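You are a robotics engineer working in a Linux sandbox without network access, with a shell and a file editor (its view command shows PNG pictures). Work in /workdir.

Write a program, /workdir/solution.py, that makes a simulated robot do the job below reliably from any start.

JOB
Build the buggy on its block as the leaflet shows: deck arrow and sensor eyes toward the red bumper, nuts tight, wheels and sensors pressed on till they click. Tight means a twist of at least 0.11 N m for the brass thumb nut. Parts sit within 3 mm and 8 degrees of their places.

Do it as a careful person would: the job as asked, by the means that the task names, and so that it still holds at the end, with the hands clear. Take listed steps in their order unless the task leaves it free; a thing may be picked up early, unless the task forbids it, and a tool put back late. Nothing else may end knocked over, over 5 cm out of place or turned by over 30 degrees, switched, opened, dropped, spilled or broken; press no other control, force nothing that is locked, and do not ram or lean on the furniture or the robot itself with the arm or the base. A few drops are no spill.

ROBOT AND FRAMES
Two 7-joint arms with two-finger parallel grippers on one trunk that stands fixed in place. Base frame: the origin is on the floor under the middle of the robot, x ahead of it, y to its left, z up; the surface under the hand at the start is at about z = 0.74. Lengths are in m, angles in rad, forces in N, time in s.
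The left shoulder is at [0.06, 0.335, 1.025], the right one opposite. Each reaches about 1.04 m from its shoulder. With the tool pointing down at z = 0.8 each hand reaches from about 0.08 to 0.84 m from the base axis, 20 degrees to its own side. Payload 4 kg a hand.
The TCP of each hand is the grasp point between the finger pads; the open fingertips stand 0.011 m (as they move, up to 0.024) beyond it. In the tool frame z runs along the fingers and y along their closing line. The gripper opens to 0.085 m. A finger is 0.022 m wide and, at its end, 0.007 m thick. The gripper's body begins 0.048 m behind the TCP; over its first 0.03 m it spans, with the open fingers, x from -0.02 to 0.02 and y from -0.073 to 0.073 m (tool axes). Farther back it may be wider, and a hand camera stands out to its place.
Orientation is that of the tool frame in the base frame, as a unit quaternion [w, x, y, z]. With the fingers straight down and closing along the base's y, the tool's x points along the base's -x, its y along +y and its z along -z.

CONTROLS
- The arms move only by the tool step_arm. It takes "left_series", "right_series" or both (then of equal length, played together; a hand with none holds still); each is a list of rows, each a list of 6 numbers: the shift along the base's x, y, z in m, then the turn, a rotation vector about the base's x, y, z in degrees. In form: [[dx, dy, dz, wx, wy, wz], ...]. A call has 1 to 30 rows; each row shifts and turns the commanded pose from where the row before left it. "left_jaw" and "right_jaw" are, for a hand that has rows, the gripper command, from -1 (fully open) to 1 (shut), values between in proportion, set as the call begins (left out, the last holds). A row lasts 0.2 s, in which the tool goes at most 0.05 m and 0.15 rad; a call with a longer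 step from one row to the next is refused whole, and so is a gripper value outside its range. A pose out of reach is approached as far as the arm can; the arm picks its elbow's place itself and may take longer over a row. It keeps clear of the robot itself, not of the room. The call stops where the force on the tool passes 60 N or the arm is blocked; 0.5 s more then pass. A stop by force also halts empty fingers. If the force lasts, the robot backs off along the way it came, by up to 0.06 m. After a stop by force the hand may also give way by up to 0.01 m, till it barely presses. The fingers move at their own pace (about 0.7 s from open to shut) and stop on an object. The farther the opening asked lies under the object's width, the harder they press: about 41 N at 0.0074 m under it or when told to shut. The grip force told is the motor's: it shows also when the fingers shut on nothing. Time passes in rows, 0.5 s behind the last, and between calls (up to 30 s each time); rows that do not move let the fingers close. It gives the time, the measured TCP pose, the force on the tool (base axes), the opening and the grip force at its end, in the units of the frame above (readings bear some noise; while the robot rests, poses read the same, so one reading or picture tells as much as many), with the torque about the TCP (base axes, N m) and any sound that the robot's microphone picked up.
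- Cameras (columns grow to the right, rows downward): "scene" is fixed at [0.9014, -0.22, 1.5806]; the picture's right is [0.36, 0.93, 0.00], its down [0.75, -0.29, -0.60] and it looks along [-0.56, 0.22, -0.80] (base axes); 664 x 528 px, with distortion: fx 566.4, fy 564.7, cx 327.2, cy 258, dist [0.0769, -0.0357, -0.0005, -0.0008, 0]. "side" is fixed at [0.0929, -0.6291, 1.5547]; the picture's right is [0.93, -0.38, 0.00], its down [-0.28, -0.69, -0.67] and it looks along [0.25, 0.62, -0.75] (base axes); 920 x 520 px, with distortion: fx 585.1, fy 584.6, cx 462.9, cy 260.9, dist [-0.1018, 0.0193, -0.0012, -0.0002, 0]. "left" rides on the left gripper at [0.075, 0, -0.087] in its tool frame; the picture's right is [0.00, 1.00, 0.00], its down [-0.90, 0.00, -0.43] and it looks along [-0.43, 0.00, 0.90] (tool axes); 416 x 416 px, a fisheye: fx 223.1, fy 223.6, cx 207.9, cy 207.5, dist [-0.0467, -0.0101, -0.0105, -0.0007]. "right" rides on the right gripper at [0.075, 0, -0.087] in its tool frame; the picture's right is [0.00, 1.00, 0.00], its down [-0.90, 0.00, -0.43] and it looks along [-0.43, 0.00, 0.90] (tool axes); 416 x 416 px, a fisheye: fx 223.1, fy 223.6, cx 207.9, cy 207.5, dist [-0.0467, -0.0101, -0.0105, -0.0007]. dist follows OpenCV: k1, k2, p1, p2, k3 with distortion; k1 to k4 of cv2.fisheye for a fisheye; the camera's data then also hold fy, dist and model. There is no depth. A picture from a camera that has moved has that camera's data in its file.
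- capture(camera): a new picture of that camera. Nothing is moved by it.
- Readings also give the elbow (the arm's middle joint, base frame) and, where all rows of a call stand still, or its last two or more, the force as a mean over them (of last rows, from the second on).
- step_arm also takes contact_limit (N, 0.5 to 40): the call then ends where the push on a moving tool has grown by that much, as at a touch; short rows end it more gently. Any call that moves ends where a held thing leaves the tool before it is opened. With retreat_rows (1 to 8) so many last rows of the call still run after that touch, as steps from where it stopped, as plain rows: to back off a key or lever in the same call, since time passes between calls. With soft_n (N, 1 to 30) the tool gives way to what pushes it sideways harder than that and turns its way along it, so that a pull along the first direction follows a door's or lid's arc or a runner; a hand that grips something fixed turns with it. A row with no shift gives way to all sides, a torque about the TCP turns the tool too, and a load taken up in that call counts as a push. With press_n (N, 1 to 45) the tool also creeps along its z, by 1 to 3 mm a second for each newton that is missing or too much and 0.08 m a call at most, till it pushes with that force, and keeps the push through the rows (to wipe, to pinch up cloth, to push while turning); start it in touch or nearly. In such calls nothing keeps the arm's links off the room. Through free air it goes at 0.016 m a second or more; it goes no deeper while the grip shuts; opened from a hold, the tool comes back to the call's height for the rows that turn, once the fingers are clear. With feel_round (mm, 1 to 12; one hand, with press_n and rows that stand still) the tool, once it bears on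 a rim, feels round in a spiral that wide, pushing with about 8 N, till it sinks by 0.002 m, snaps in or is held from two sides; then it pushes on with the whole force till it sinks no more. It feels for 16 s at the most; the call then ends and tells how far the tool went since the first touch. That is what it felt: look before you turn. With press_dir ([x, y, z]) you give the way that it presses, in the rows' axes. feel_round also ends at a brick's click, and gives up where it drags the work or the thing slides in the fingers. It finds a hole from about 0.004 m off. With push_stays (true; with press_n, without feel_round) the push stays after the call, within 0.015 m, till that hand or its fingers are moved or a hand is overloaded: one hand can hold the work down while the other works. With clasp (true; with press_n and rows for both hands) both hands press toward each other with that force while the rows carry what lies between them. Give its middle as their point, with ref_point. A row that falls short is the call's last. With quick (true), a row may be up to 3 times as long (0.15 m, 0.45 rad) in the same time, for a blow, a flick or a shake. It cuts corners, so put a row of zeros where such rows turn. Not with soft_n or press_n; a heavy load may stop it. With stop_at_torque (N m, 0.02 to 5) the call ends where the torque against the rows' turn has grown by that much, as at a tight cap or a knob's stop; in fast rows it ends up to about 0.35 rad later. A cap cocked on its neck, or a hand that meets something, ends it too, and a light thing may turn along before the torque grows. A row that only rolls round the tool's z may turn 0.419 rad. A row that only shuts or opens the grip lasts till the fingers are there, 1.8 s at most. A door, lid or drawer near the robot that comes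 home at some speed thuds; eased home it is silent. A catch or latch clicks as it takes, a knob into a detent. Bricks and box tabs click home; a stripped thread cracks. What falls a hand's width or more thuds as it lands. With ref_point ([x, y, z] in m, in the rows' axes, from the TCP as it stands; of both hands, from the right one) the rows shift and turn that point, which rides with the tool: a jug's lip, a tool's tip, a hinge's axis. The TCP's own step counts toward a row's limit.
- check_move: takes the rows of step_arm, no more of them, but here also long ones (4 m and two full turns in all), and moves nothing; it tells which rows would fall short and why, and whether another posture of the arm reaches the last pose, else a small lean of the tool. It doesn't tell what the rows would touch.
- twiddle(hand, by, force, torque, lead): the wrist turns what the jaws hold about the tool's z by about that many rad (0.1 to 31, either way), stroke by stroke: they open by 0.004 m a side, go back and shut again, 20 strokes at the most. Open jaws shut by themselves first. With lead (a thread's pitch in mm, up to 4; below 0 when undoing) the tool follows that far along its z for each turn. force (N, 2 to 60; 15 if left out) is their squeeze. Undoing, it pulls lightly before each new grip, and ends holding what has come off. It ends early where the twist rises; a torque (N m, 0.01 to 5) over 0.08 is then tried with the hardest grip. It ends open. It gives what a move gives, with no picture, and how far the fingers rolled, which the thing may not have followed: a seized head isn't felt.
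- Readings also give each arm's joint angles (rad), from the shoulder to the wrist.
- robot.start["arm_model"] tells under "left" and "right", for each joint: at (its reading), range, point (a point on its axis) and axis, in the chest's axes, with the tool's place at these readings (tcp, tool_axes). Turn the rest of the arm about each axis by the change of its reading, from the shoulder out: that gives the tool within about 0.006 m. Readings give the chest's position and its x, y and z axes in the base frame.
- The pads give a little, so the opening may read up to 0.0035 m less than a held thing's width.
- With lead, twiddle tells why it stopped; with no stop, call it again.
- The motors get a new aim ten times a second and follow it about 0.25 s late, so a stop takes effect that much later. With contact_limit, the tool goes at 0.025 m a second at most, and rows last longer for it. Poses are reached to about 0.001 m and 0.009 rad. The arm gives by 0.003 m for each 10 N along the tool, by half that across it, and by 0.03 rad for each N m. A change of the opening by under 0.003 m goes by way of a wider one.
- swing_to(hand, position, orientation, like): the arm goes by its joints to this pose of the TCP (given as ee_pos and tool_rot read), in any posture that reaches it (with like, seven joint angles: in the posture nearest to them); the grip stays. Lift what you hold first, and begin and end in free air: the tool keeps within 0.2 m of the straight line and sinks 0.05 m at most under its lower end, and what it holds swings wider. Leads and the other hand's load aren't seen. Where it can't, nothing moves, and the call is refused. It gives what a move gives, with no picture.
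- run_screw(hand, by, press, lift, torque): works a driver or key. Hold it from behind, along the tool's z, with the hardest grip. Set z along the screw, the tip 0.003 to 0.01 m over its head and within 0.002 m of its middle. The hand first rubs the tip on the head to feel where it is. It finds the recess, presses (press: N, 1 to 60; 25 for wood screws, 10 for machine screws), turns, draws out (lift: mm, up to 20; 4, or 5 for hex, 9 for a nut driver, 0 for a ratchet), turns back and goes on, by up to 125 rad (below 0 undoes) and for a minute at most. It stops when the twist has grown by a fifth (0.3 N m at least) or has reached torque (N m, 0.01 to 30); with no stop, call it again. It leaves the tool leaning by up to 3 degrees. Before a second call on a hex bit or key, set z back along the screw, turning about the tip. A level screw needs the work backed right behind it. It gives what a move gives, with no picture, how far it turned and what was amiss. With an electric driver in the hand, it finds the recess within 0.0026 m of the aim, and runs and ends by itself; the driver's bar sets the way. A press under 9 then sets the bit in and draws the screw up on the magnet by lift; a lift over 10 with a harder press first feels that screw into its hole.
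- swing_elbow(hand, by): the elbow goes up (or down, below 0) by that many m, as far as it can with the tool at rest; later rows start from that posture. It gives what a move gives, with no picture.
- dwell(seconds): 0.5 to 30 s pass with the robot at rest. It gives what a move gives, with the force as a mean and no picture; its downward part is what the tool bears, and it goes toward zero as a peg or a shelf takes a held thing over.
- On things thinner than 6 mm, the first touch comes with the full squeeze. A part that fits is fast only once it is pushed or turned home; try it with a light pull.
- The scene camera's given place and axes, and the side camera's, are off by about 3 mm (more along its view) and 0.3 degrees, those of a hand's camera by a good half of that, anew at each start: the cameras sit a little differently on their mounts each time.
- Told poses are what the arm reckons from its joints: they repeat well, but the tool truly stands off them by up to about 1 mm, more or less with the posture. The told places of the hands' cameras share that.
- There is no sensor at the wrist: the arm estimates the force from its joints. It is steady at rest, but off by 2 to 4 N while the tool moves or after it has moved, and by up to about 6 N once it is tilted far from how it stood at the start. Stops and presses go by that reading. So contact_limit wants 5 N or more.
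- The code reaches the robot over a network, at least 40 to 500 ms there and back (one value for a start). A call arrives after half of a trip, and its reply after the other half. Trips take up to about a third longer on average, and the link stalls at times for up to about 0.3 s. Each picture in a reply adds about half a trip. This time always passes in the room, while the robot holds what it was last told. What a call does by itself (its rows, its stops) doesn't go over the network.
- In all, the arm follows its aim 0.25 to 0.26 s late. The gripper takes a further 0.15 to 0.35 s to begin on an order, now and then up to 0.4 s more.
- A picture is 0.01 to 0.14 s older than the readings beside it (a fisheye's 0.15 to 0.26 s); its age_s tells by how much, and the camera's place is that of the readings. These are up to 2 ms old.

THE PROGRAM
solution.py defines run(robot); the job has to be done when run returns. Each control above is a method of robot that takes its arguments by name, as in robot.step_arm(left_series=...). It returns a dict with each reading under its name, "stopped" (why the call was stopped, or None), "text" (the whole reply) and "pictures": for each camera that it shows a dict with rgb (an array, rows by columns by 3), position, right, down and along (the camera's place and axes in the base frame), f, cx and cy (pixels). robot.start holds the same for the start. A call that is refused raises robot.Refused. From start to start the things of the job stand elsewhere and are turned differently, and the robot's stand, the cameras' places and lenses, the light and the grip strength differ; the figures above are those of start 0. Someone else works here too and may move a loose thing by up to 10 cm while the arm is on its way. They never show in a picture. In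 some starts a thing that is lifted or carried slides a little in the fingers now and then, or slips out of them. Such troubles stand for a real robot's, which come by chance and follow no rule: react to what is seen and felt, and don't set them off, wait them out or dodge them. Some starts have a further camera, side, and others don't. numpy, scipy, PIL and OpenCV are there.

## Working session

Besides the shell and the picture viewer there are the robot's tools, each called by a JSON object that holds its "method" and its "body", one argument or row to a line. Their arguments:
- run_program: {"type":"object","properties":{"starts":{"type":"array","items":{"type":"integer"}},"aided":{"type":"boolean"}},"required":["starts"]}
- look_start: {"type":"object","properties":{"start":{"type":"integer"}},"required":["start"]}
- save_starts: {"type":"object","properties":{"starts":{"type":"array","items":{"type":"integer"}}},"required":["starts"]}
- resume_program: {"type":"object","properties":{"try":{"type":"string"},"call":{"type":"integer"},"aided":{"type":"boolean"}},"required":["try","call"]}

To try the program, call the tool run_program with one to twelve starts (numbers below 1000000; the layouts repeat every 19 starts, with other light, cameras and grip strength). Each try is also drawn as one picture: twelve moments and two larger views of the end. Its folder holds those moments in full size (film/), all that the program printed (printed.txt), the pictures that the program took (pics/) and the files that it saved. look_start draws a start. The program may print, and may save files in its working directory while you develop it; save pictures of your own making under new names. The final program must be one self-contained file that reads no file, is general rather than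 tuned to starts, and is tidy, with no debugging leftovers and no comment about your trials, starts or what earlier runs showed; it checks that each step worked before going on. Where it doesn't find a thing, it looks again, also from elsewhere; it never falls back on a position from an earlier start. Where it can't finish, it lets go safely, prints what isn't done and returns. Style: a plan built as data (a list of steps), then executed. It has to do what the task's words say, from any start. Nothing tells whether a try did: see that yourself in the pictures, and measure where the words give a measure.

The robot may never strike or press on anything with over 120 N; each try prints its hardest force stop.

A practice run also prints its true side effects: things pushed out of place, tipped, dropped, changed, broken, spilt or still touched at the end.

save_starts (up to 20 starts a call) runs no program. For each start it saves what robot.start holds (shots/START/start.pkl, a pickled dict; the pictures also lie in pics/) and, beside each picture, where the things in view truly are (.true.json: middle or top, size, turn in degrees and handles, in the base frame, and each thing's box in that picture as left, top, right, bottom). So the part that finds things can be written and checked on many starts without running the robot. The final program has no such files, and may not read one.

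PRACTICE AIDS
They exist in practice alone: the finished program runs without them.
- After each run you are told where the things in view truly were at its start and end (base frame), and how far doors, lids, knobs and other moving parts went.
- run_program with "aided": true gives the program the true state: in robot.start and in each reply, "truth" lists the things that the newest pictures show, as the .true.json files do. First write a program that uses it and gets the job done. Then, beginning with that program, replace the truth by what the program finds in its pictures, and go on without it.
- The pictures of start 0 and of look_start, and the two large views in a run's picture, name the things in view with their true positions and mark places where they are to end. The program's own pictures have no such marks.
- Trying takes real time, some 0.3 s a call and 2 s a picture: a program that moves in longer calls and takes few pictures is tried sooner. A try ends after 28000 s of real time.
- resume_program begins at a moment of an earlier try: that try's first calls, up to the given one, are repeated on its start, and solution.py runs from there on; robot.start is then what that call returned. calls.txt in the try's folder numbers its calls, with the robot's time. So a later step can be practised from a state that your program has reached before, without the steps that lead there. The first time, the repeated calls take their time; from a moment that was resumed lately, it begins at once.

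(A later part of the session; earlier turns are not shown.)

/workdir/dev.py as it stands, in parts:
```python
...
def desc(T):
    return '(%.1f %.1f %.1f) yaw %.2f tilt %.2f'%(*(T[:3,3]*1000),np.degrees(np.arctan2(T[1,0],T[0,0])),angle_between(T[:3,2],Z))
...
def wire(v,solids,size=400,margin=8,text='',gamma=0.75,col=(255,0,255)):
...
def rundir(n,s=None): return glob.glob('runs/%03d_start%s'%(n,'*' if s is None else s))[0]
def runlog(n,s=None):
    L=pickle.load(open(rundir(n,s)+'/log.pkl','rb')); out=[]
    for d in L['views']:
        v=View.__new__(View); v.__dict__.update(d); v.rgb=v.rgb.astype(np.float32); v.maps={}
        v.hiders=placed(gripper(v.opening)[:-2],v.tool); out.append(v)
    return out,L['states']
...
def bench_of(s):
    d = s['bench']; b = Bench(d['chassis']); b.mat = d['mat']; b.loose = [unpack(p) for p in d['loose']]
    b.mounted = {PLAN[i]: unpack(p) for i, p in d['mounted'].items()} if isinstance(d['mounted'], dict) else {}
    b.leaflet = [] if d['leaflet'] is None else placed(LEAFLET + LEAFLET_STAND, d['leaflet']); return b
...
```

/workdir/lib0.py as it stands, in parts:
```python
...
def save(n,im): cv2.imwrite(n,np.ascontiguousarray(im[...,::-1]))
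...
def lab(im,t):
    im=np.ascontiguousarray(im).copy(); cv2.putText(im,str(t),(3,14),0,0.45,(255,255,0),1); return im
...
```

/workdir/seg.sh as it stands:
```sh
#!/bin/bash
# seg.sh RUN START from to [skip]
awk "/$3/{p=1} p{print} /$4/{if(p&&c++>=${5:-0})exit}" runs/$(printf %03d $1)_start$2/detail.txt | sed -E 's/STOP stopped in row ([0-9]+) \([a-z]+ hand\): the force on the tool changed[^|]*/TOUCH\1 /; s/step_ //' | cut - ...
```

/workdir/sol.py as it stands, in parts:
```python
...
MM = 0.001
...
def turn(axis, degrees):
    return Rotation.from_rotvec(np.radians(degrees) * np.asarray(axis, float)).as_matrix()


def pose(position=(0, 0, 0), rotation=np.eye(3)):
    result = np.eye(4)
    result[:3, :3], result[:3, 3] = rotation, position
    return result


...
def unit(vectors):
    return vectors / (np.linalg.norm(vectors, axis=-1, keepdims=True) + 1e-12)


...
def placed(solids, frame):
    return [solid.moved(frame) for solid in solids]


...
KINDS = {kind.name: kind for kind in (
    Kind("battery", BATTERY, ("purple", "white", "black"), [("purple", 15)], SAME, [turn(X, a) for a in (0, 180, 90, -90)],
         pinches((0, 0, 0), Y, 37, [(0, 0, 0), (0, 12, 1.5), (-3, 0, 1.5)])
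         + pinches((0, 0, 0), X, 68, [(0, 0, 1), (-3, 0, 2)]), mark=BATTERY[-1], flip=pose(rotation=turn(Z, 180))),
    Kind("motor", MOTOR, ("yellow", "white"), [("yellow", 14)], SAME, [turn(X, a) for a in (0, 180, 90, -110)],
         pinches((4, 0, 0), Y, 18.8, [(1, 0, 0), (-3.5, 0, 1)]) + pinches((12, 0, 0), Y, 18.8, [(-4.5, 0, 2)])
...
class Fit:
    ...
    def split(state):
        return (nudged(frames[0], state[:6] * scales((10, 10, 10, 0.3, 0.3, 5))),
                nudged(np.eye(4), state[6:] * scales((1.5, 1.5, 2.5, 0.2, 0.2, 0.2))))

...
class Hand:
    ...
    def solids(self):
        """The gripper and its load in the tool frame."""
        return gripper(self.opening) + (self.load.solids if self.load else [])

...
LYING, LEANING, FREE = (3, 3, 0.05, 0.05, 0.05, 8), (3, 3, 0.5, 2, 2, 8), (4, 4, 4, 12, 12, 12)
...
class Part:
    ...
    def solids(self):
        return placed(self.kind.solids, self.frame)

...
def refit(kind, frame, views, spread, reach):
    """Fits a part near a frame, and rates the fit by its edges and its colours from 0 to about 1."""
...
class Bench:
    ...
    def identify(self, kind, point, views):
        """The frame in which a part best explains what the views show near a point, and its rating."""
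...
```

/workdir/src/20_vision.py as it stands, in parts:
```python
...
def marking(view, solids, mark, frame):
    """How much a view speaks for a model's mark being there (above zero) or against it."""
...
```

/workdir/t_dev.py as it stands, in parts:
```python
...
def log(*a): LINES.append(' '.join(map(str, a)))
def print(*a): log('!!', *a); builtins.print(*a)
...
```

```bash
cd /workdir && W=175 ./seg.sh 22 71 'STEP 23' 'out of real' | grep -v '^  #.* look\|STATE\|buggy True\|? track' | awk 'NR<=100' 
```

```text
STEP 23 rear left wheel
 plan wheel (609.5 66.5 778.2) yaw 179.6 tilt 93.0 1.4s left cost 6.0 grip 0.0 m5 pick [609.9  66.5 784.8] y-0 l[0. 3.] place [609.2 -61.  792.2] y179 l[-30.   1.]
 plan wheel (610.9 161.8 778.2) yaw -0.3 tilt 90.0 0.9s left cost 4.0 grip 0.5 m5 pick [608.8 161.9 785.6] y180 l[ 0. 15.] place [611.3 -64.3 793.9] y-1 l[ -0. -15.]
  #828 t1923 r n12  -> [ 420.6 -540.5 1059.1] w67.0 F[-1.  -0.7  1.5]  
  #829 t1927 swing r n0 position=[0.42, -0.54, 1.06] -> [ 420.1 -540.3 1060.2] w67.0 F[ 0.2 -0.8  1.6]  
  #830 check: left hand would fall short: row 9 (row 9: joint 6 at its end (1 is at the shoulder); short by 0.021 m and 0.035 rad; another posture of the arm reaches the last 
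 plan wheel (609.5 66.5 778.2) yaw 179.6 tilt 93.0 1.4s left cost 6.0 grip 0.0 m5 pick [609.9  66.5 784.8] y-0 l[0. 3.] place [609.2 -61.  792.2] y179 l[-30.   1.]
 plan wheel (610.9 161.8 778.2) yaw -0.3 tilt 90.0 1.2s None
  #834 t1938 l n30 jaw=-0.65 -> [612.8  65.6 830.1] w69.8 F[ 0.9 -0.3  3.3]  
  #835 t1940 l n2 jaw=-0.65 -> [612.6  65.7 830. ] w69.8 F[ 1.  -0.2  2.3]  
    ? hover wheel (609.6 65.5 778.2) yaw 179.6 tilt 93.0 0.58
  #837 t1942 l n2  -> [612.   64.7 814.4] w69.8 F[ 0.5 -1.8  3.5]  
  #838 t1944 l n8 limit=8 -> [610.2  64.9 784.6] w69.8 F[ 1.4 -1.2  1.8]  
  #839 t1946 l n1 jaw=1.0 -> [610.2  65.2 784.7] w60.1 F[ 1.2 -1.7  1.6]  
  #840 t1947 l n2  -> [609.9  64.6 804.2] w60.1 F[ 0.3 -1.3  0.3]  
  #842 t1952 l n30  -> [620.1  12.4 855. ] w0.0 F[-0.3 -1.4  0.1] STOP stopped in row 14 (left hand): the held thing left the tool; the commanded pose is now the 
!! rear left wheel: the wheel slipped out of the fingers
  #843 t1956 l n18  -> [ 420.3  421.  1060.2] w0.0 F[-0.6 -0.6  1. ]  
  #845 t1962 r n17 jaw=-1.0 -> [ 538.6 -123.8  895.2] w85.3 F[-0.3 -1.5  1.7]  
STEP 23 rear left wheel
STEP 23 rear left wheel
  #848 t1967 r n13 jaw=0.11 -> [ 540.1 -106.2  875.6] w38.5 F[-0.4 -0.8  1.2]  
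  #850 t1969 r n1  -> [ 539.9 -106.3  861.5] w38.5 F[-0.2 -0.7  0.8]  
  #851 t1971 r n8 limit=8 -> [ 539.4 -106.7  830.8] w38.5 F[-0.4 -0.8  2.4]  
  #852 t1973 r n1 jaw=1.0 -> [ 539.7 -106.7  830.9] w25.9 F[-0.5  0.6  1.1]  
  #853 t1976 r n9 limit=15 -> [ 535.8 -103.4  831. ] w25.9 F[ 1.4 -3.8  2.4]  
  #854 t1977 r n4 limit=15 -> [ 534.7 -101.8  831. ] w25.9 F[ 0.4 -4.6  3.6]  
  #855 t1978 r n2  -> [ 534.5 -101.2  831. ] w25.9 F[ 1.  -1.5  1.5]  
  #856 t1980 r n1 jaw=0.23 -> [ 534.3 -100.1  831. ] w33.1 F[-0.9 -0.3  1.5]  
  #857 t1982 r n6  -> [ 534.3 -100.9  875.6] w33.1 F[-0.5 -0.6  0.6]  
DONE rear left wheel t1982 wall3633 TRUE d road wheel [ 602. -179.  786.] off [  -0.6 -121.3   -0.4] yaw 90.0 tilt 92
  #860 t1987 r n15 jaw=-1.0 -> [571.5  31.7 889.1] w85.3 F[-1.4 -0.4  1.4]  
  #863 t1993 r n22 jaw=-1.0 -> [620.2  13.3 898.5] w85.3 F[-0.2 -0.2  1.7]  
  #866 t1999 r n22 jaw=-1.0 -> [629.2 -37.1 889.6] w85.3 F[ 0.2 -1.3  2. ]  
 candidates wheel 1 3.0s
    ? wheel (694.7 78.0 770.3) yaw 46.1 tilt 90.0 0.54
  #869 t2006 r n8 jaw=-1.0 -> [688.5  51.  845.5] w85.3 F[ 0.8 -2.1  2.1]  
  #872 t2012 r n22 jaw=-1.0 -> [676.5  71.9 816.8] w85.3 F[0.2 0.8 0.9]  
  #875 t2016 r n14 jaw=-1.0 -> [687.9  50.8 845.3] w85.3 F[-0.3 -0.7 -0.3]  
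 scrutinised wheel 10.7s
    ? close wheel (693.8 77.5 770.3) yaw -132.9 tilt 90.0 0.57
 plan wheel (693.8 77.5 770.3) yaw -152.2 tilt 90.0 0.4s left cost 4.4 grip 0.0 m5 pick [693.   79.  776.6] y28 l[-13.  -7.] place [602.6 -54.4 792.2] y180 l[-30.   0.]
  #877 t2032 r n18  -> [ 419.  -540.6 1060.6] w85.3 F[-1.4  0.9 -0.3]  
  #878 t2034 swing r n0 position=[0.42, -0.54, 1.06] -> [ 419.8 -539.5 1059.6] w85.3 F[-1.5 -1.6  0.7]  
  #882 t2043 l n30 jaw=-0.65 -> [687.2  88.6 820. ] w69.8 F[-0.3 -0.8  1.2]  
    ? hover wheel (694.6 78.5 770.3) yaw -152.1 tilt 90.0 0.54
  #884 t2044 l n1  -> [689.4  86.1 806.3] w69.8 F[ 1.  -1.5 -0.2]  
  #885 t2047 l n8 limit=8 -> [693.7  79.7 776.2] w69.8 F[-0.1  0.1  0.3]  
  #886 t2049 l n1 jaw=1.0 -> [693.5  79.9 776.6] w59.0 F[ 0.  -0.5 -0.6]  
  #887 t2050 l n2  -> [693.5  80.6 796.3] w59.0 F[ 0.4 -1.4 -1. ]  
  #889 t2056 l n25  -> [626.1 -54.4 803.6] w59.0 F[0.1 1.5 0.7]  
  #891 t2063 r n16 jaw=1.0 -> [ 514.4 -135.   870.2] w0.0 F[ 0.4 -1.3  0.8]  
  #892 t2064 r n3  -> [ 506.8 -122.2  830.4] w0.0 F[-0.6 -1.9  1. ]  
  #893 t2066 r n5 limit=6 -> [ 506.7 -122.6  825.9] w0.0 F[-0.4 -1.8  2.9] TOUCH5 
  #894 t2069 r n10 press_n=35 press_dir=[0, 0, -1] push_stays=True -> [ 507.1 -122.5  824.6] w0.0 F[-9.8 -6.8 34.5]  
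    ? sag 0.00
  #896 t2073 l n3  -> [620.5 -52.6 791.1] w59.0 F[ 0.2 -0.9  1.4]  
  #897 t2074 l n1  -> [616.6 -52.2 792.6] w59.0 F[ 1.4 -1.2  0.5]  
  #898 t2076 l n8 limit=6 -> [603.5 -52.2 792.4] w59.0 F[ 3.8 -1.  -0.2]  
  #899 t2078 l n5 limit=12 -> [603.3 -51.5 792.9] w59.0 F[ 9.4 -3.1 -1.6]  
  #900 t2080 l n7 limit=22 -> [602.5 -50.  794. ] w59.0 F[15.9 -3.1 -2.4]  
  #901 t2081 l n3  -> [603.  -52.3 792.2] w59.0 F[ 1.  -0.5  0.2]  
  #902 t2083 l n4  -> [626.2 -54.4 803.7] w59.0 F[-0.4 -2.6  2. ]  
    ? sag 0.00
  #904 t2085 l n3  -> [620.3 -51.1 792.6] w59.0 F[ 0.8 -0.6  3.9]  
  #905 t2086 l n1  -> [617.  -51.2 792.4] w59.0 F[ 1.4 -0.5  3.6]  
  #906 t2089 l n8 limit=6 -> [603.8 -51.  792.7] w59.0 F[ 3.3 -0.7  2.6]  
  #907 t2091 l n5 limit=12 -> [603.6 -50.3 793.1] w59.0 F[ 7.7 -1.7  1.7]  
  #908 t2093 l n7 limit=22 -> [602.6 -48.8 793.8] w59.0 F[16.3 -2.9  0.2]  
  #909 t2094 l n3  -> [604.4 -51.6 792.1] w59.0 F[0.1 0.1 2.2]  
  #910 t2096 l n3  -> [618.  -50.4 793.6] w59.0 F[-1.6 -1.3  1.4]  
  #911 t2098 l n8 limit=6 -> [603.6 -50.6 794.2] w59.0 F[ 2.1 -0.8  1.7]  
  #912 t2100 l n5 limit=12 -> [602.9 -49.9 795. ] w59.0 F[ 8.  -3.2 -0.1]  
  #913 t2102 l n7 limit=22 -> [602.4 -48.7 795.6] w59.0 F[15.1 -3.2 -1.1]  
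  #914 t2104 l n3  -> [604.3 -50.9 793.5] w59.0 F[-0.5  0.1  1.1]  
  #915 t2105 l n3  -> [617.2 -49.5 791.4] w59.0 F[ 0.3 -0.1  1.3]  
  #916 t2107 l n8 limit=6 -> [603.4 -49.5 792.3] w59.0 F[3.8 0.1 1.3]  
  #917 t2109 l n5 limit=12 -> [603.  -48.9 793. ] w59.0 F[ 7.5 -0.7  0.9]  
  #918 t2111 l n7 limit=22 -> [602.3 -47.6 793.6] w59.0 F[15.3 -1.8  0.2]  
  #919 t2113 l n3  -> [605.3 -49.5 791.4] w59.0 F[0.6 0.4 1.5]  
  #920 t2114 l n3  -> [617.9 -52.5 792.3] w59.0 F[ 0.1 -1.3  1.1]  
  #921 t2117 l n8 limit=6 -> [603.1 -52.4 793.2] w59.0 F[ 2.3 -2.9  0.5]  
  #922 t2118 l n5 limit=12 -> [602.8 -51.4 793.2] w59.0 F[ 8.4 -3.4  1.1]  
  #923 t2121 l n7 limit=22 -> [601.9 -50.1 794. ] w59.0 F[14.5 -4.4  0.3]  
  #924 t2122 l n3  -> [605.  -52.  791.8] w59.0 F[ 0.1 -0.8  1.7]  
  #925 t2124 l n3  -> [617.2 -50.9 790.9] w59.0 F[0.2 0.2 0.9]  
  #926 t2126 l n8 limit=6 -> [603.3 -50.7 791.1] w59.0 F[ 2.5 -0.3  2.5]  
  #927 t2128 l n5 limit=12 -> [602.6 -50.4 792.1] w59.0 F[ 7.7 -1.2  1.6]  
  #928 t2129 l n3  -> [611.2 -51.5 791.2] w59.0 F[-1.1  0.6  1.8]  
  #929 t2130 l n2  -> [617.2 -50.8 795.6] w59.0 F[-2.7  0.5  0.6]  
  #930 t2133 l n8 limit=6 -> [603.6 -50.6 795.3] w59.0 F[ 0.8  0.8 -0.5]  
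  #931 t2135 l n5 limit=12 -> [603.4 -50.5 796.2] w59.0 F[ 5.6 -0.6 -0.4]  
  #932 t2137 l n7 limit=22 -> [602.2 -49.4 797. ] w59.0 F[13.2 -2.  -2. ]  
  #933 t2138 l n3  -> [605.1 -50.9 794.5] w59.0 F[-1.   1.2 -0.1]  
  #934 t2140 l n3  -> [617.8 -49.6 793.9] w59.0 F[-0.5  0.8  0.5]  
  #935 t2142 l n8 limit=6 -> [603.7 -49.8 794.7] w59.0 F[ 2.  -0.6  0.5]  
  #936 t2144 l n5 limit=12 -> [603.  -49.  795.5] w59.0 F[ 6.8 -1.9 -1.1]  
  #937 t2146 l n7 limit=22 -> [602.3 -48.2 796. ] w59.0 F[14.9 -2.4 -2. ]  
  #938 t2147 l n3  -> [605.4 -50.2 794.4] w59.0 F[ 0.3 -0.7  0.3]  
  #939 t2149 l n3  -> [617.6 -52.6 794.6] w59.0 F[ 0.2 -0.5  0.6]  
```

```bash
cd /workdir && W=175 ./seg.sh 22 71 '#886 ' 'out of real' | grep 'look\|STATE\|buggy True\|? \|!!\|plan' | head -40; cat m13.py; cat dev.py | head -60
```

```text
STATE i23 call 894 t 2069.3
  #895 look 171 take_aim<insert<click [626.1 -54.4 803.6] y180 l[-30.  -0.]
    ? sag 0.00
    ? track 0.37 251
 buggy True [1.1 1.5 0. ] mm [0.  0.  0.4] deg (535.5 -117.8 775.4) yaw -89.6 tilt 0.0 0.3s
  #903 look 172 take_aim<insert<click [626.2 -54.4 803.7] y180 l[-30.  -0.]
    ? sag 0.00
    ? track 0.36 259
 buggy True [1.3 1.  0. ] mm [0.  0.  0.1] deg (536.8 -116.8 775.4) yaw -89.5 tilt 0.0 0.3s
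!! rear left wheel: the rear left wheel doesn't go into its place
STATE r23+ call 951 t 2173.1
  #960 look 173 looks<look_at<recover [ 537.2 -116.3  895.3] y-160 l[-0.  0.]
    ? track 0.43 945
 buggy True [1.3 0.4 0. ] mm [0.  0.  1.4] deg (538.0 -116.3 775.4) yaw -88.1 tilt 0.0 0.3s
STATE s23+++ call 960 t 2198.6
  #964 look 174 looks<look_at<find [647.9  61.1 890. ] y20 l[  7. -19.]
  #967 look 175 looks<look_at<find [647.8  96.9 889.6] y160 l[ -7. -18.]
  #970 look 176 looks<look_at<find [670.7 123.8 889.5] y-60 l[-17. -10.]
    ? wheel (693.0 80.6 770.3) yaw -49.0 tilt 90.0 0.47
!! out of real time
from dev import *
import sys
n,s=map(int,sys.argv[1].split(':')); L=pickle.load(open(rundir(n,s)+'/log.pkl','rb'))
for name in sys.argv[2:]:
    last=None
    for c,T in L['truths']:
        cur=sorted(tuple(int(round(x*1000)) for x in t['centre'])+(t.get('tilt'),) for t in T or [] if name in t['name'])
        new=[a for a in cur if last is None or min([np.linalg.norm(np.subtract(a[:3],b[:3])) for b in last]+[99])>2.1]
        if new: print(name,c,new,end='; '); last=(last or [])+new
    print()
from lib0 import loadpic,save,grid,lab,glob,json,pickle,os
import lib0
from sol import *
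np.set_printoptions(precision=4,suppress=True,linewidth=170)
CAM=pose((0.075,0,-0.087),Rotation.from_matrix(np.array([[0,1,0],[-0.9026,0,-0.4305],[-0.4305,0,0.9026]]).T).as_matrix())
def pic(run,n): return loadpic(glob.glob('runs/%03d_*/pics/%03d_*.png'%(run,n))[0])
def V(run,n,w=0.085,mount=np.eye(4)):
    v=View(pic(run,n),mount); v.hiders=placed(gripper(w),v.told@inverse(CAM))[:-2]; return v
def overlay(v,solids,frame,colour,size=500,margin=10,text='',gamma=0.75):
    e=visible_edges(v,solids,frame,colour)
    allp=v.project(np.vstack([s.corners() for s in placed(solids,frame)]))
    lo=np.clip(allp.min(0)-margin,0,415); hi=np.clip(allp.max(0)+margin,0,415); c=(lo+hi)/2; k=size/max((hi-lo).max(),20)
    M=np.array([[k,0,size/2-k*c[0]],[0,k,size/2-k*c[1]]])
    im=cv2.warpAffine((255*(v.rgb/255)**gamma).astype(np.uint8),M,(size,size),flags=cv2.INTER_CUBIC)
    if len(e[0]):
        px,n,miss,w=find_edges(v,frame,e,colour,2)
        for a,b,ww in zip(px,px+n*miss[:,None],w):
            a=tuple(np.round((a@M[:,:2].T+M[:,2])*16).astype(int)); b=tuple(np.round((b@M[:,:2].T+M[:,2])*16).astype(int))
            if ww>0.1: cv2.line(im,a,b,(255,0,255),1,cv2.LINE_AA,4)
            cv2.circle(im,a,16,(0,255,0) if ww>0.1 else (255,0,0),-1,cv2.LINE_AA,4)
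    return lab(im,text)
def desc(T):
    return '(%.1f %.1f %.1f) yaw %.2f tilt %.2f'%(*(T[:3,3]*1000),np.degrees(np.arctan2(T[1,0],T[0,0])),angle_between(T[:3,2],Z))
def loadlog(d):
    out=[]
    for h,tag,o,w in pickle.load(open('runs/%s/log.pkl'%d,'rb')):
        if isinstance(o,dict):
            v=View.__new__(View); v.__dict__.update(o); v.rgb=v.rgb.astype(np.float32); v.maps={}
            v.hiders=placed(gripper(w)[:-2],v.tool); v.hand=h; v.tag=tag; v.opening=w; o=v
        out.append((h,tag,o,w))
    return out
def truth(s):
    out={}
    for f in glob.glob('shots/%d/pics/*.true.json'%(s%19)):
        j=json.load(open(f))
        for t in (j['things'] if 'things' in j else next(v for v in j.values() if isinstance(v,list))):
            out[(t['name'],tuple(np.round(t['centre'],3)))]=t
    return list(out.values())
def calviews(s,tags=('cal','survey','over')):
    C=pickle.load(open('cal.pkl','rb')); out=[]
    for h,t,v,w in loadlog('006_start%d'%s):
        if t in tags: v.frame=v.told@C[s,h][1]; v.balance=C[s,h][2]; out.append(v)
    return out
def aspic(v,gamma=0.75):
    return dict(position=v.eye,right=v.frame[:3,0],down=v.frame[:3,1],along=v.frame[:3,2],f=v.focal[0],fy=v.focal[1],cx=v.centre[0],cy=v.centre[1],dist=v.lens,model='fisheye',rgb=(255*np.clip(v.rgb*v.balance/255,0,1)**gamma).astype(np.uint8))
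def wire(v,solids,size=400,margin=8,text='',gamma=0.75,col=(255,0,255)):
    allp=v.project(np.vstack([s.corners() for s in solids]))
    lo=np.clip(allp.min(0)-margin,0,415); hi=np.clip(allp.max(0)+margin,0,415); c=(lo+hi)/2; k=size/max((hi-lo).max(),20)
    M=np.array([[k,0,size/2-k*c[0]],[0,k,size/2-k*c[1]]])
    im=cv2.warpAffine(aspic(v,gamma)['rgb'],M,(size,size),flags=cv2.INTER_CUBIC)
    for s in solids:
        p=s.edges(v.eye,7*np.linalg.norm(s.frame[:3,3]-v.eye)/v.focal[0]/k)[0]
        p=p[first_hit(solids,v.eye,unit(p-v.eye))[0]>np.linalg.norm(p-v.eye,axis=1)-3e-4]
        for a in v.project(p): cv2.circle(im,tuple(np.round((a@M[:,:2].T+M[:,2])*16).astype(int)),13,col,-1,cv2.LINE_AA,4)
    return lab(im,text)
def nearest(vs,p,n):
    return sorted([v for v in vs if v.shows(np.array([p]))[0]],key=lambda v:np.linalg.norm(v.eye-p))[:n]
def rundir(n,s=None): return glob.glob('runs/%03d_start%s'%(n,'*' if s is None else s))[0]
def runlog(n,s=None):
    L=pickle.load(open(rundir(n,s)+'/log.pkl','rb')); out=[]
```

```bash
cd /workdir && sed -n 60,90p dev.py; cat > m20.py <<'E'
from dev import *
import sys
n,s=map(int,sys.argv[1].split(':')); L=pickle.load(open(rundir(n,s)+'/log.pkl','rb'))
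ims=[]
for i in map(int,sys.argv[2:]):
    v=L['views'][i]
    ims.append(lab((255*np.clip(v['rgb']*v['balance']/255,0,1)**0.7).astype(np.uint8).copy(),str(i)))
while len(ims)%4: ims.append(ims[0]*0)
from PIL import Image
Image.fromarray(np.vstack([np.hstack(ims[k:k+4]) for k in range(0,len(ims),4)])).save('o.png')
E
python m20.py 22:71 167 168 169 170 171 172 173 174; python m13.py 22:71 wheel; W=175 ./seg.sh 22 71 '#950 ' '#960' | head -14
```

```text
    L=pickle.load(open(rundir(n,s)+'/log.pkl','rb')); out=[]
    for d in L['views']:
        v=View.__new__(View); v.__dict__.update(d); v.rgb=v.rgb.astype(np.float32); v.maps={}
        v.hiders=placed(gripper(v.opening)[:-2],v.tool); out.append(v)
    return out,L['states']
def unpack(p): return p and Part(KINDS[p[0]], p[1])
def bench_of(s):
    d = s['bench']; b = Bench(d['chassis']); b.mat = d['mat']; b.loose = [unpack(p) for p in d['loose']]
    b.mounted = {PLAN[i]: unpack(p) for i, p in d['mounted'].items()} if isinstance(d['mounted'], dict) else {}
    b.leaflet = [] if d['leaflet'] is None else placed(LEAFLET + LEAFLET_STAND, d['leaflet']); return b
def mm(v): return np.round(np.asarray(v) * 1000, 1)
def dstep(d, axes=np.eye(3)): return '%s mm %s deg' % (mm(d[:3] @ axes), np.degrees(d[3:] @ axes).round(1))
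def doff(a, b, axes=np.eye(3)): return dstep(difference(a, b), axes)
def fmt(x):
    if isinstance(x, np.ndarray): return desc(x) if x.shape == (4, 4) else dstep(x) if x.shape == (6,) else str(mm(x)) if x.shape == (3,) else str(x)
    return '%.2f' % x if isinstance(x, float) else str(x)
def debug_on():
    import sol; sol.DEBUG=lambda *a: print('    ?',*map(fmt,a))
class FakeRobot:
    class Refused(Exception): pass
    def __init__(s,n=0): s.start=pickle.load(open('shots/%d/start.pkl'%n,'rb'))
def dtool(T):
    y,l=yaw_and_lean(T[:3,:3]); return '%s y%.0f l%s'%((T[:3,3]*1000).round(),y,l[:2].round(0))
def fixviews(vs,S):
    "older logs: take out the told offset"
    for hand in('right','left'):
        W=[v for v in vs if v.hand==hand]
        if W:
            o=np.mean([v.told[:3,3]-carry(v.tool,[.075,0,-.0875]) for v in W],0); d=S['hands'][hand=='left']
            for v in W: v.told=shifted(v.told,-o); v.frame=v.told@d['mount']; v.balance=d['balance']
    return {h:S['hands'][i]['mount'] for i,h in enumerate(('right','left'))}
wheel 4 [(612, -399, 778, 90), (612, -304, 778, 90), (612, 66, 778, 90), (612, 161, 778, 90)]; wheel 790 [(624, -180, 798, 90)]; wheel 798 [(604, -183, 786, 91)]; wheel 818 [(444, -181, 799, 90)]; wheel 825 [(470, -183, 786, 91), (605, -186, 786, 91)]; wheel 846 [(693, 78, 770, 90)]; wheel 858 [(466, -180, 786, 92), (602, -179, 786, 92)]; wheel 895 [(626, -58, 799, 90)]; wheel 903 [(468, -179, 786, 91), (604, -178, 786, 91)]; wheel 960 [(471, -180, 786, 92), (607, -175, 786, 92), (692, 81, 770, 90)]; 
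  #950 t2170 r n7  -> [ 514.3 -135.2  851.7] w0.0 F[-1.6 -1.3 -0.2]  
  #951 t2173 r n13  -> [ 420.5 -540.2 1060.5] w0.0 F[-1.   1.2  1.2]  
!! rear left wheel: the rear left wheel doesn't go into its place
STATE r23+ call 951 t 2173.1
  #953 t2180 l n24  -> [693.1  80.3 797.2] w59.0 F[-0.8 -2.1 -1.1]  
  #954 t2183 l n12 limit=5 -> [693.5  80.1 776.5] w59.0 F[ 0.5 -0.7  3.1]  
  #955 t2185 l n1 jaw=-0.55 -> [693.6  80.1 774.7] w65.9 F[ 2.5 -1.1 -0.6]  
  #956 t2187 l n6  -> [688.1  90.2 818.6] w65.9 F[ 1.4 -1.5  0.5]  
  #957 t2193 l n25  -> [ 418.8  420.2 1061.3] w65.9 F[ 0.2 -3.   2.4]  
  #959 t2199 r n17 jaw=-1.0 -> [ 537.2 -116.3  895.3] w85.3 F[-0.8 -0.4  0.3]  
  #960 look 173 looks<look_at<recover [ 537.2 -116.3  895.3] y-160 l[-0.  0.]
```

View /workdir/o.png

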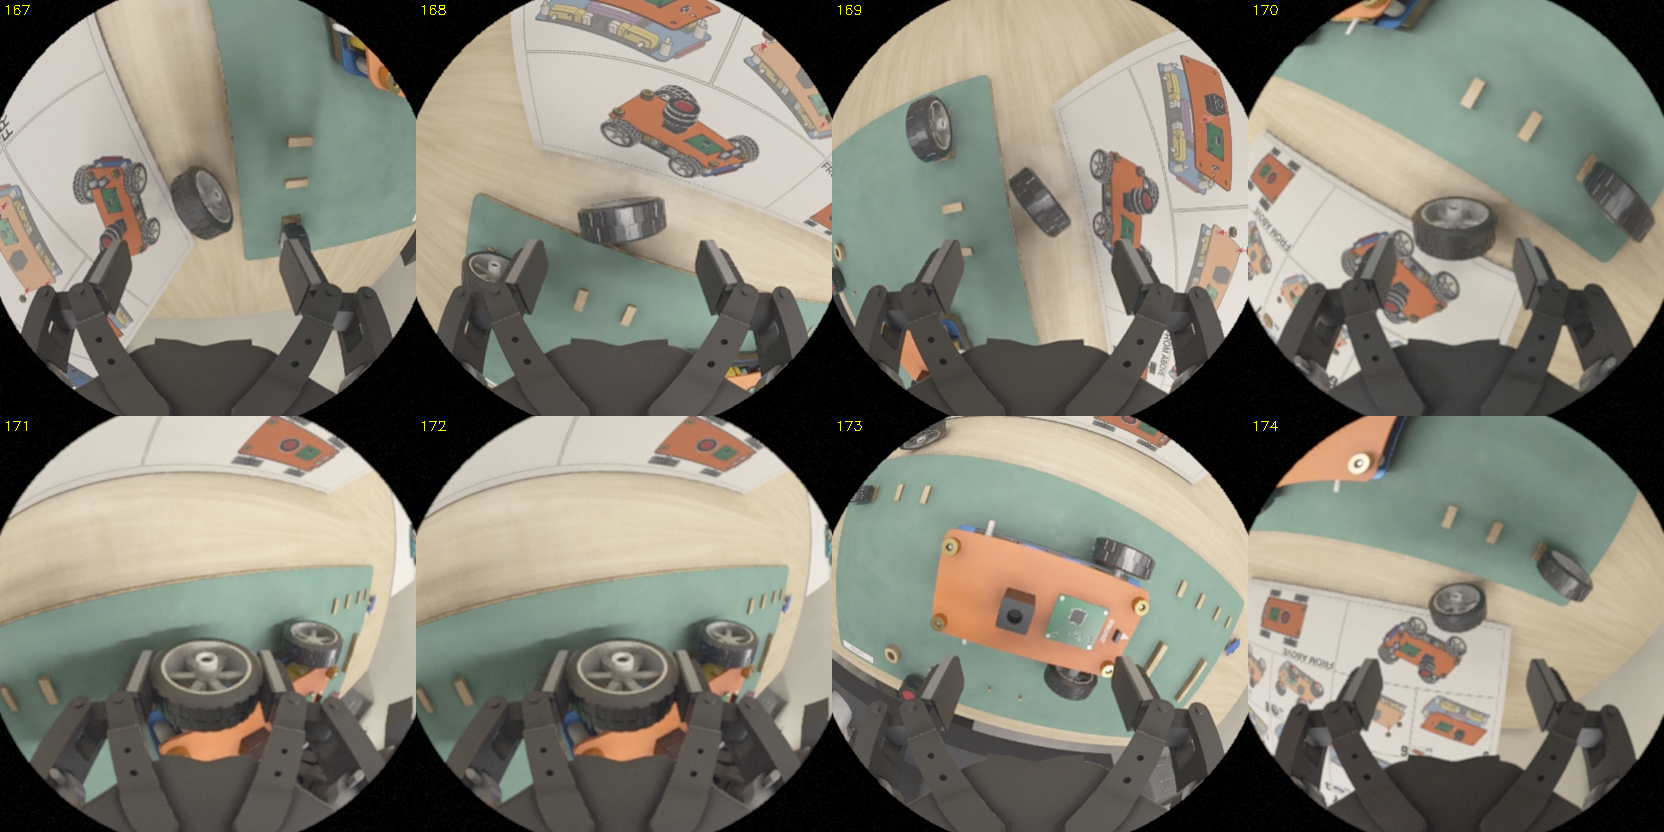

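```bash
cd /workdir && cat src/50_planning.py | sed -n 1,220p
```

```text
# ---------------------------------------------------------------- choosing grips and ways

HOVER = 45 * MM
RELEASE = 2.5 * MM      # how far each finger draws back from a part that it lets go
EASY, HARD = 12, 22     # the costs of a transfer above which the part is better laid down first, and it isn't tried
HEADROOM = 50 * MM      # over the table, for a hand that passes where something may have been put
SAG = 12 * MM           # more room under a load, which may slide down in the fingers
# Bare spots on the deck that lie well over the block, so that a push there doesn't tip the buggy.
HOLDING_SPOTS = [(-52, 0, 27), (-68, 0, 27), *[(x, y * b, 27) for x, y in ((71, 16), (35, 28), (3, 22)) for b in SIDES]]


class Room:
    """What a hand must keep clear of, between some places."""

    def __init__(self, bench, solids, *places):
        places = np.array([place[:3, 3] for place in places])
        skins = [solid.skin(max(3 * MM, solid.half.min() / 4)) for solid in solids if solid not in bench.leaflet]
        points = np.vstack(skins + [bench.mat_rim()])
        self.points = points[((points > places.min(0) - 0.3) & (points < places.max(0) + 0.3)).all(1)]
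        self.slabs = [floor.grown(-MM) for floor in bench.floors()] + [sheet.grown(12 * MM) for sheet in bench.leaflet]

    def gap(self, solids, frames):
        """How near a body comes to anything in any of its frames; all beyond 2 cm counts as that much."""
        points, gap = corners(solids), 0.02
        low, high = points.min(0) - gap, points.max(0) + gap
        for frame in frames:
            near = carry(inverse(frame), self.points)
            near = near[((near > low) & (near < high)).all(1)]
            gap = min(gap, *(slab.gap(carry(frame, points)).min() for slab in self.slabs),
                      *(solid.gap(near).min() for solid in solids if len(near)))
            if gap < 0:
                break
        return gap

    def crowding(self, solids, frames):
        gap = self.gap(solids, frames)
        return 10 * ramp(gap, 3 * MM, 0) ** 2 + 50 * (gap < 0)

    def placing_cost(self, width, entry):
        """What it costs a tool pose to bring a part of that width along an entry, let it go and leave."""
        shut, loose = gripper(width), gripper(width + 2 * RELEASE)

        def cost(tool):
            leaving = self.crowding(loose, [tool, backed(tool, 15 * MM), backed(tool, HOVER)])
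            return leaving if leaving > 50 else max(leaving, self.crowding(shut, [shifted(tool, -k * entry) for k in (0, 0.5, 1)]))

        return cost


def cheapest(options, costs, extra, bound, patience=None):
    """The option with the least cost under a bound; the extra cost is only worked out where it could matter."""
    best = None
    for i in np.argsort(costs)[:patience]:
        if costs[i] >= bound:
            break
        cost = costs[i] + extra(options[i])
        if cost < bound:
            best, bound = options[i], cost
    return best, bound


def scraping(tools, opening, floor):
    """The cost of tool poses in which the hand would come too near a floor of that height."""
    lowest = (tools[..., 2, :3] @ outline(opening).T).min(-1) + tools[..., 2, 3]
    return 50 * (lowest < floor + 0.5 * MM)


def spun(kind, frames):
    """All frames that give a part the places and looks of these."""
    return np.concatenate([frame @ np.array([pose(rotation=spin) for spin in kind.turns]) for frame in frames])


@dataclass
class Transfer:
    hand: Hand
    part: Part
    grip: Grip
    margin: float       # between each open finger and the part
    pick: np.ndarray    # poses of the tool
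    place: np.ndarray
    entry: np.ndarray   # the last stretch of the way to the place
    cost: float


def plan_transfer(bench, hands, grips, goals, entry, without, part, bound):
    """The easiest hand, grip and poses that take a part to one of the goals, along an entry; None if there is none."""
    others = bench.solids(part, without)
    around, beside = (Room(bench, solids, part.frame) for solids in (others + part.solids, others))
    there = Room(bench, others, *goals)
    starts, ends, options = spun(part.kind, [part.frame]), spun(part.kind, goals), []
    start_floor, end_floors = (np.minimum((frames[:, 2, :3] @ corners(part.kind.solids).T).min(1) + frames[:, 2, 3], bench.mat[2, 3])
                               for frames in (starts, ends))
    for grip in grips:
        picks, places = starts @ grip.tool, ends @ grip.tool
        at_start = scraping(picks, grip.width, start_floor)
        for hand in hands if at_start.min() == 0 else ():
            pick_costs = hand.strain(picks) + at_start
            place_costs = hand.strain(places) + scraping(places, grip.width, end_floors)
            own = grip.cost + 0.5 * hand.parked
            options.append((own + pick_costs.min() + place_costs.min(), own, hand, grip, picks, pick_costs, places, place_costs))

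    best = None
    for least, own, hand, grip, picks, pick_costs, places, place_costs in sorted(options, key=lambda option: option[0])[:150]:
        if least >= bound - 0.3:
            break
        place, place_cost = cheapest(places, place_costs, there.placing_cost(grip.width, entry), bound - own - pick_costs.min(), 12)
        for margin, haste in ((5 * MM, 0), (3 * MM, 1.5)) if place is not None else ():
            shut, wide = gripper(grip.width), gripper(grip.width + 2 * margin)

            def at_pick(tool):
                cost = beside.crowding(shut, [tool])
                return cost if cost > 50 else max(cost, around.crowding(wide, [tool, backed(tool, 15 * MM), backed(tool, HOVER)]))

            pick, pick_cost = cheapest(picks, pick_costs, at_pick, bound - own - place_cost - haste, 12)
            if pick is not None:
                bound = own + place_cost + haste + pick_cost
                best = Transfer(hand, part, grip, margin, pick, place, entry, bound)
    return best


def resting_frames(bench, part, rest):
    """The frames in which a part could be laid down one way up, on free spots."""
    yaws = [0] if part.kind.is_round and abs(rest[2, 2]) > 0.999 else range(0, 360, 30)
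    lift = 0 if part.kind.lies_flat(pose(rotation=rest)) else 2 * MM
    return [shifted(bench.lying(part.kind, spot, bench.mat[:3, :3] @ turn(Z, yaw) @ rest), lift * Z)
            for spot in bench.free_spots(part) for yaw in yaws]


def handiest(kind, frames, onward):
    """Those of the frames from which a part's onward transfer would be about the easiest."""
    costs = []
    for frame in frames:
        transfer = onward(Part(kind, frame), min(costs + [HARD]) + 2)
        costs.append(transfer.cost if transfer else np.inf)
    return [frame for frame, cost in zip(frames, costs) if cost <= min(costs + [HARD]) + 2]


def plan_set_down(bench, hand, origin):
    """The pose of the tool that lays its load down: where it came from if that will do, or else on a free spot."""
    part = Part(hand.load.kind, hand.tool @ hand.load.frame)
    for goals in ([origin] if origin is not None else [], *(resting_frames(bench, part, rest) for rest in part.kind.rests)):
        if goals:
            tools = spun(part.kind, goals) @ inverse(hand.load.frame)
            tool, _ = cheapest(tools, hand.strain(tools), Room(bench, bench.solids(), *goals).placing_cost(hand.opening, -20 * MM * Z), 45)
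            if tool is not None:
                return tool
    raise Trouble(f"there is nowhere to lay the {part.kind.name} down")


def easiest(hands, tools):
    """The hand and the one of these poses that suit each other best."""
    return min(((hand, tool) for hand in hands for tool in tools), key=lambda pair: pair[0].strain(pair[1]) + 0.5 * pair[0].parked)


def plan_looks(bench, hands, point, count, back):
    """A hand, and its poses for so many slanted views of a point from different sides, about so far back."""
    room, body, best = Room(bench, bench.solids(), pose(point)), gripper(FULL_OPENING), None
    for hand in hands:
        tools = []
        for yaw in range(0, 360, 20):
            options = [backed(pose(point, tool_rotation(yaw) @ turn(Y, lean)), back + more) for lean in (-20, 0, 20) for more in (0, 0.03)]
            tools += [tool for tool in options if hand.strain(tool) < 5 and room.gap(body, [tool]) > 10 * MM
                      and corners(placed(body[:2], tool))[:, 2].min() > bench.table_height + HEADROOM][:1]
        merit = len(tools) - 3 * hand.parked - sum(hand.strain(tool) for tool in tools) / 5
        if tools and (best is None or merit > best[0]):
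            best = merit, hand, sorted(tools, key=lambda tool: hand.posture(tool)[2])
    if best is None:
        return None, []
    _, hand, tools = best
    tools = [tools[round(k * (len(tools) - 1))] for k in (np.linspace(0.1, 0.9, count) if count > 1 else [0.5])]
    return hand, tools if hand.posture(hand.aim)[2] < 0 else tools[::-1]


def way_out(bench, hand):
    """The shifts that lift a load: straight up, unless it first has to slide out from under something."""
    room, body = Room(bench, bench.solids(), hand.aim), hand.solids()
    for aside in [0 * X] + [length * MM * spin[:, 0] for length in (5, 10) for spin in ROUND[::2]]:
        if room.gap(body, [shifted(hand.aim, aside + up * MM * Z) for up in (4, 8, 12, 16, 20)]) > (MM if aside.any() else -MM):
            return [aside + 2 * MM * Z] * int(aside.any()) + [aside + 20 * MM * Z]
    return [20 * MM * Z]


def clear_way(bench, hand, goal, opening, extra):
    """Waypoints up, across and down to a goal, no higher than the hand and its load need to pass over everything."""
    room, body = Room(bench, bench.solids() + extra, hand.aim, goal), hand.solids() + gripper(opening)[:10]
    lowest = max(hand.aim[2, 3], goal[2, 3])
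    if distance(hand.aim, goal) > 0.06:
        hanging = max(end[2, 3] - corners(placed(body, end))[:, 2].min() for end in (hand.aim, goal))
        lowest = max(lowest, bench.table_height + HEADROOM + hanging)
    for level in np.arange(lowest, 1.1, 15 * MM).tolist() + [1.1]:
        up, over = (shifted(end, (level - end[2, 3]) * Z) for end in (hand.aim, goal))
        if room.gap(body, hand.route([(up, 1), (over, 25 * MM)])[1:]) > 12 * MM:
            break
    return [shifted(end, Z * SAG * bool(hand.load)) for end in (up, over)] + [goal]


def plan_hold(bench, hand, worker, work):
    """The pose in which a hand's shut fingers bear on the deck, near the other hand's work but well clear of it."""
    body, tools, levers = gripper(0), [], []
    for spot, yaw, lean, toward in product(np.array(HOLDING_SPOTS) * MM, range(0, 360, 45), (20, 32), (-35, 0, 35)):
        rotation = tool_rotation(yaw, -hand.side * lean * turn(Z, toward)[:, 0])
        tips = corners(body[:2]) @ rotation.T
        tools.append(pose(carry(bench.chassis, spot) - tips[tips[:, 2] < tips[:, 2].min() + MM].mean(0), rotation))
        levers.append(abs(spot[0] - carry(inverse(bench.chassis), work[0][:3, 3])[0]) / 0.05 + abs(spot[1]) / 0.015)
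    tools = np.array(tools)
    wrists = tools[:, :3, 3] - WRIST_TO_TCP * tools[:, :3, 2]
    apart = hand.side * (wrists[:, 1] - backed(work[0], WRIST_TO_TCP)[1, 3])
    room = Room(bench, bench.solids(), bench.chassis)
    busy = Room(bench, [solid.grown(10 * MM) for tool in work for solid in placed(worker.solids(), tool)], bench.chassis)

    def crowding(tool):
        cost = 20 * ramp(busy.gap(body, [tool, backed(tool, HOVER)]), 20 * MM, 0) ** 2
        return cost if cost >= 20 else cost + room.crowding(body, [shifted(tool, 4 * MM * Z)])

    tool, _ = cheapest(tools, hand.strain(tools) + 10 * ramp(apart, 0.25, 0.1) + levers, crowding, 20)
    if tool is None:
        raise Trouble("no hand can hold the buggy down")
    return tool
```

```bash
cd /workdir && grep -n "def marking" -B22 -A22 src/20_vision.py; cat > m21.py <<'E'
from dev import *
vs,S=runlog(22,71)
k=KINDS['wheel']
st=[v for v in vs[170:171]][0].state
b=bench_of(vs[169].state)
for pos,yaw,idx in (((693.8,77.5,770.3),-152.2,range(164,171)),((692.5,80.6,770.3),-152.2,range(174,177))):
    f=pose(np.array(pos)*MM,turn(Z,yaw)@turn(Y,90))
    for i in idx:
        v=vs[i]
        print(i,v.tag[:3],'axis.eye %.2f'%(f[:3,2]@unit(v.eye-f[:3,3])),'mark %.1f flip %.1f'%(marking(v,k.solids,k.mark,f),marking(v,k.solids,k.mark,f@k.flip)), refit(k,f,[v],LYING,4)[1].round(2), refit(k,f@k.flip,[v],LYING,4)[1].round(2))
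E
python m21.py
```

```text
231-    inside, outside, solids = {colour: [] for colour in (*colours, "bore")}, [], placed(solids, frame)
232-    for view in views:
233-        outline = view.project(corners(solids))
234-        step = max(0.7, np.ptp(outline, axis=0).max() / 50)
235-        ticks = [np.arange(low, high, step) for low, high in zip(outline.min(0) - 6 * step, outline.max(0) + 6 * step)]
236-        pixels = np.stack(np.meshgrid(*ticks), -1)
237-        rays = view.rays(pixels)
238-        depth, index, _ = first_hit(solids, view.eye, rays)
239-        depth[index < 0] = np.linalg.norm(frame[:3, 3] - view.eye) + 0.05
240-        clear = view.shows(view.eye + rays * depth[:, None]).reshape(pixels.shape[:2])
241-        index = index.reshape(pixels.shape[:2])
242-        for i, solid in enumerate(solids):
243-            if solid.colour in inside:
244-                inside[solid.colour].extend(sample(view.likeness(solid.colour), pixels)[clear & (index == i)])
245-        away = cv2.distanceTransform((index < 0).astype(np.uint8), cv2.DIST_L2, 3)
246-        outside.extend(sample(view.likeness(colours), pixels)[clear & (away * step > 1.5) & (away < 5.5)])
247-    bores = inside.pop("bore")
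248-    shares = [sum(matches) / max(len(matches), 10) for matches in inside.values()]
249-    suits = np.average(shares, weights=[len(matches) ** 0.5 + 1e-6 for matches in inside.values()])
250-    return (suits - sum(outside) / max(len(outside), 10)) * (0.5 + 0.5 * (sum(bores) + 7) / (len(bores) + 10))
251-
252-
253:def marking(view, solids, mark, frame):
254-    """How much a view speaks for a model's mark being there (above zero) or against it."""
255-    view, spots = view.behind(placed(solids, frame)), carry(frame, mark.skin(1.2 * MM))
256-    if mark.colour in ("bore", "white"):
257-        return (boring if mark.colour == "bore" else lettering)(view, mark.moved(frame))
258-    alike = [solid.grown(0.7 * MM) for solid in solids if solid is not mark and {solid.colour, mark.colour} <= set(NEUTRAL)]
259-    spots = spots[view.shows(spots)]
260-    spots = spots[first_hit(placed(alike, frame), view.eye, unit(spots - view.eye))[1] < 0]
261-    return (sample(view.likeness(mark.colour), view.project(spots)[None]) - 0.3).sum() if len(spots) else 0
262-
263-
264-def lightness(view, face, points):
265-    """The lightness at a grid of points on a flat solid, in mm from its middle; None if the view doesn't show them all."""
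266-    points = carry(face.frame, points * MM + face.half * Z)
267-    return np.log(sample(view.rgb, view.project(points)).mean(2) + 6) if view.shows(points[::4, ::4].reshape(-1, 3)).all() else None
268-
269-
270-def boring(view, bore):
271-    """How much a view speaks for a bore about there, darker than all of its rim, or against it."""
272-    sight, ring = unit(carry(inverse(bore.frame), view.eye)), np.array([spin[:, 0] for spin in ROUND])
273-    middles = level_grid((-3, -3), (3.1, 3.1), 0.75, 0).reshape(-1, 1, 3) + sight * [2.5, 2.5, 0]
274-    hole, rim = (lightness(view, bore, middles + ring * share * bore.half[0] / MM) for share in (0.5, 1.5))
275-    if hole is None or rim is None:
164 ['looks', 'look_at', 'find'] axis.eye 0.70 mark 30.0 flip 0.0 0.41 0.36
165 ['looks', 'look_at', 'find'] axis.eye 0.10 mark -0.0 flip 0.0 0.48 0.51
166 ['looks', 'look_at', 'find'] axis.eye 0.51 mark -10.1 flip 0.0 0.5 0.54
167 ['looks', 'look_at', 'collect'] axis.eye 0.43 mark 0.0 flip 0.0 0.49 0.53
168 ['looks', 'look_at', 'collect'] axis.eye -0.14 mark 0.0 flip -0.0 0.54 0.5
169 ['looks', 'look_at', 'collect'] axis.eye -0.05 mark 0.0 flip 0.0 0.53 0.52
170 ['pick', 'fetch', 'click'] axis.eye 0.49 mark -1.6 flip 0.0 0.36 0.4
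174 ['looks', 'look_at', 'find'] axis.eye 0.65 mark -11.4 flip 0.0 0.35 0.36
175 ['looks', 'look_at', 'find'] axis.eye 0.01 mark 0.0 flip 0.0 0.44 0.46
176 ['looks', 'look_at', 'find'] axis.eye 0.01 mark 0.0 flip 0.0 0.46 0.44
```

```bash
cd /workdir && sed -n 275,290p src/20_vision.py; cat > m21.py <<'E'
from dev import *
from PIL import Image
vs,S=runlog(22,71)
k=KINDS['wheel']
b=bench_of(vs[170].state) 
b2=bench_of(S['i23']); ld=S['i23']['hands'][1]['load']
print([ (p.kind.name,desc(p.frame),p.frame[:3,2]) for p in bench_of(vs[169].state).loose])
f0=pose(np.array((693.8,77.5,770.3))*MM,turn(Z,-152.2)@turn(Y,90))
f,r=b.identify(k,f0[:3,3],vs[167:170]); print(desc(f),f[:3,2],r)
ims=[]
for i in (164,165,166,167,168,169,170,174):
    v=vs[i]
    print(i,'axis.eye %.2f'%(f[:3,2]@unit(v.eye-f[:3,3])),'mark %.1f flip %.1f'%(marking(v,k.solids,k.mark,f),marking(v,k.solids,k.mark,f@k.flip)))
    ims.append(wire(v,placed(k.solids[:1],f),size=380,text=str(i)))
Image.fromarray(np.vstack([np.hstack(ims[k:k+4]) for k in range(0,len(ims),4)])).save('o.png')
E
python m21.py
```

```text
    if hole is None or rim is None:
        return 0
    return np.clip(150 * ((rim.min(1) - hole.max(1)).max() - 0.08), -20, 30) * ramp(angle_between(sight, Z), 68, 56)


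def lettering(view, label):
    """How much a view speaks for the longer of a label's two lines of print being the upper one, or against it."""
    points = level_grid((-19, -8), (19.1, 8.1), 0.5, 0)
    light = lightness(view, label, points)
    if light is None:
        return 0
    ink = np.maximum(np.percentile(light, 75) - light - 0.03, 1e-6)
    lower, upper = (np.cov(points[:, 0, 0], aweights=half.sum(1), ddof=0) ** 0.5 for half in (ink[:, :16], ink[:, 17:]))
    return 5 * (upper - lower)
[('sonar', '(589.5 -478.5 752.4) yaw -88.82 tilt 89.99', array([-0.7186, -0.6954,  0.0001])), ('wheel', '(610.9 161.8 778.2) yaw -0.33 tilt 90.00', array([ 1.    , -0.0057,  0.0001])), ('scanner', '(342.3 14.6 757.4) yaw -90.07 tilt 0.01', array([ 0.0001, -0.0001,  1.    ]))]
(693.8 77.5 770.3) yaw -132.99 tilt 90.01 [ 0.8849  0.4658 -0.0001] 0.493855937326181
164 axis.eye -0.70 mark 0.0 flip 30.0
165 axis.eye -0.10 mark 0.0 flip -0.0
166 axis.eye -0.51 mark 0.0 flip -10.1
167 axis.eye -0.43 mark 0.0 flip 0.0
168 axis.eye 0.14 mark -0.0 flip 0.0
169 axis.eye 0.05 mark 0.0 flip 0.0
170 axis.eye -0.49 mark 0.0 flip -2.3
174 axis.eye -0.64 mark 0.0 flip -13.9
```

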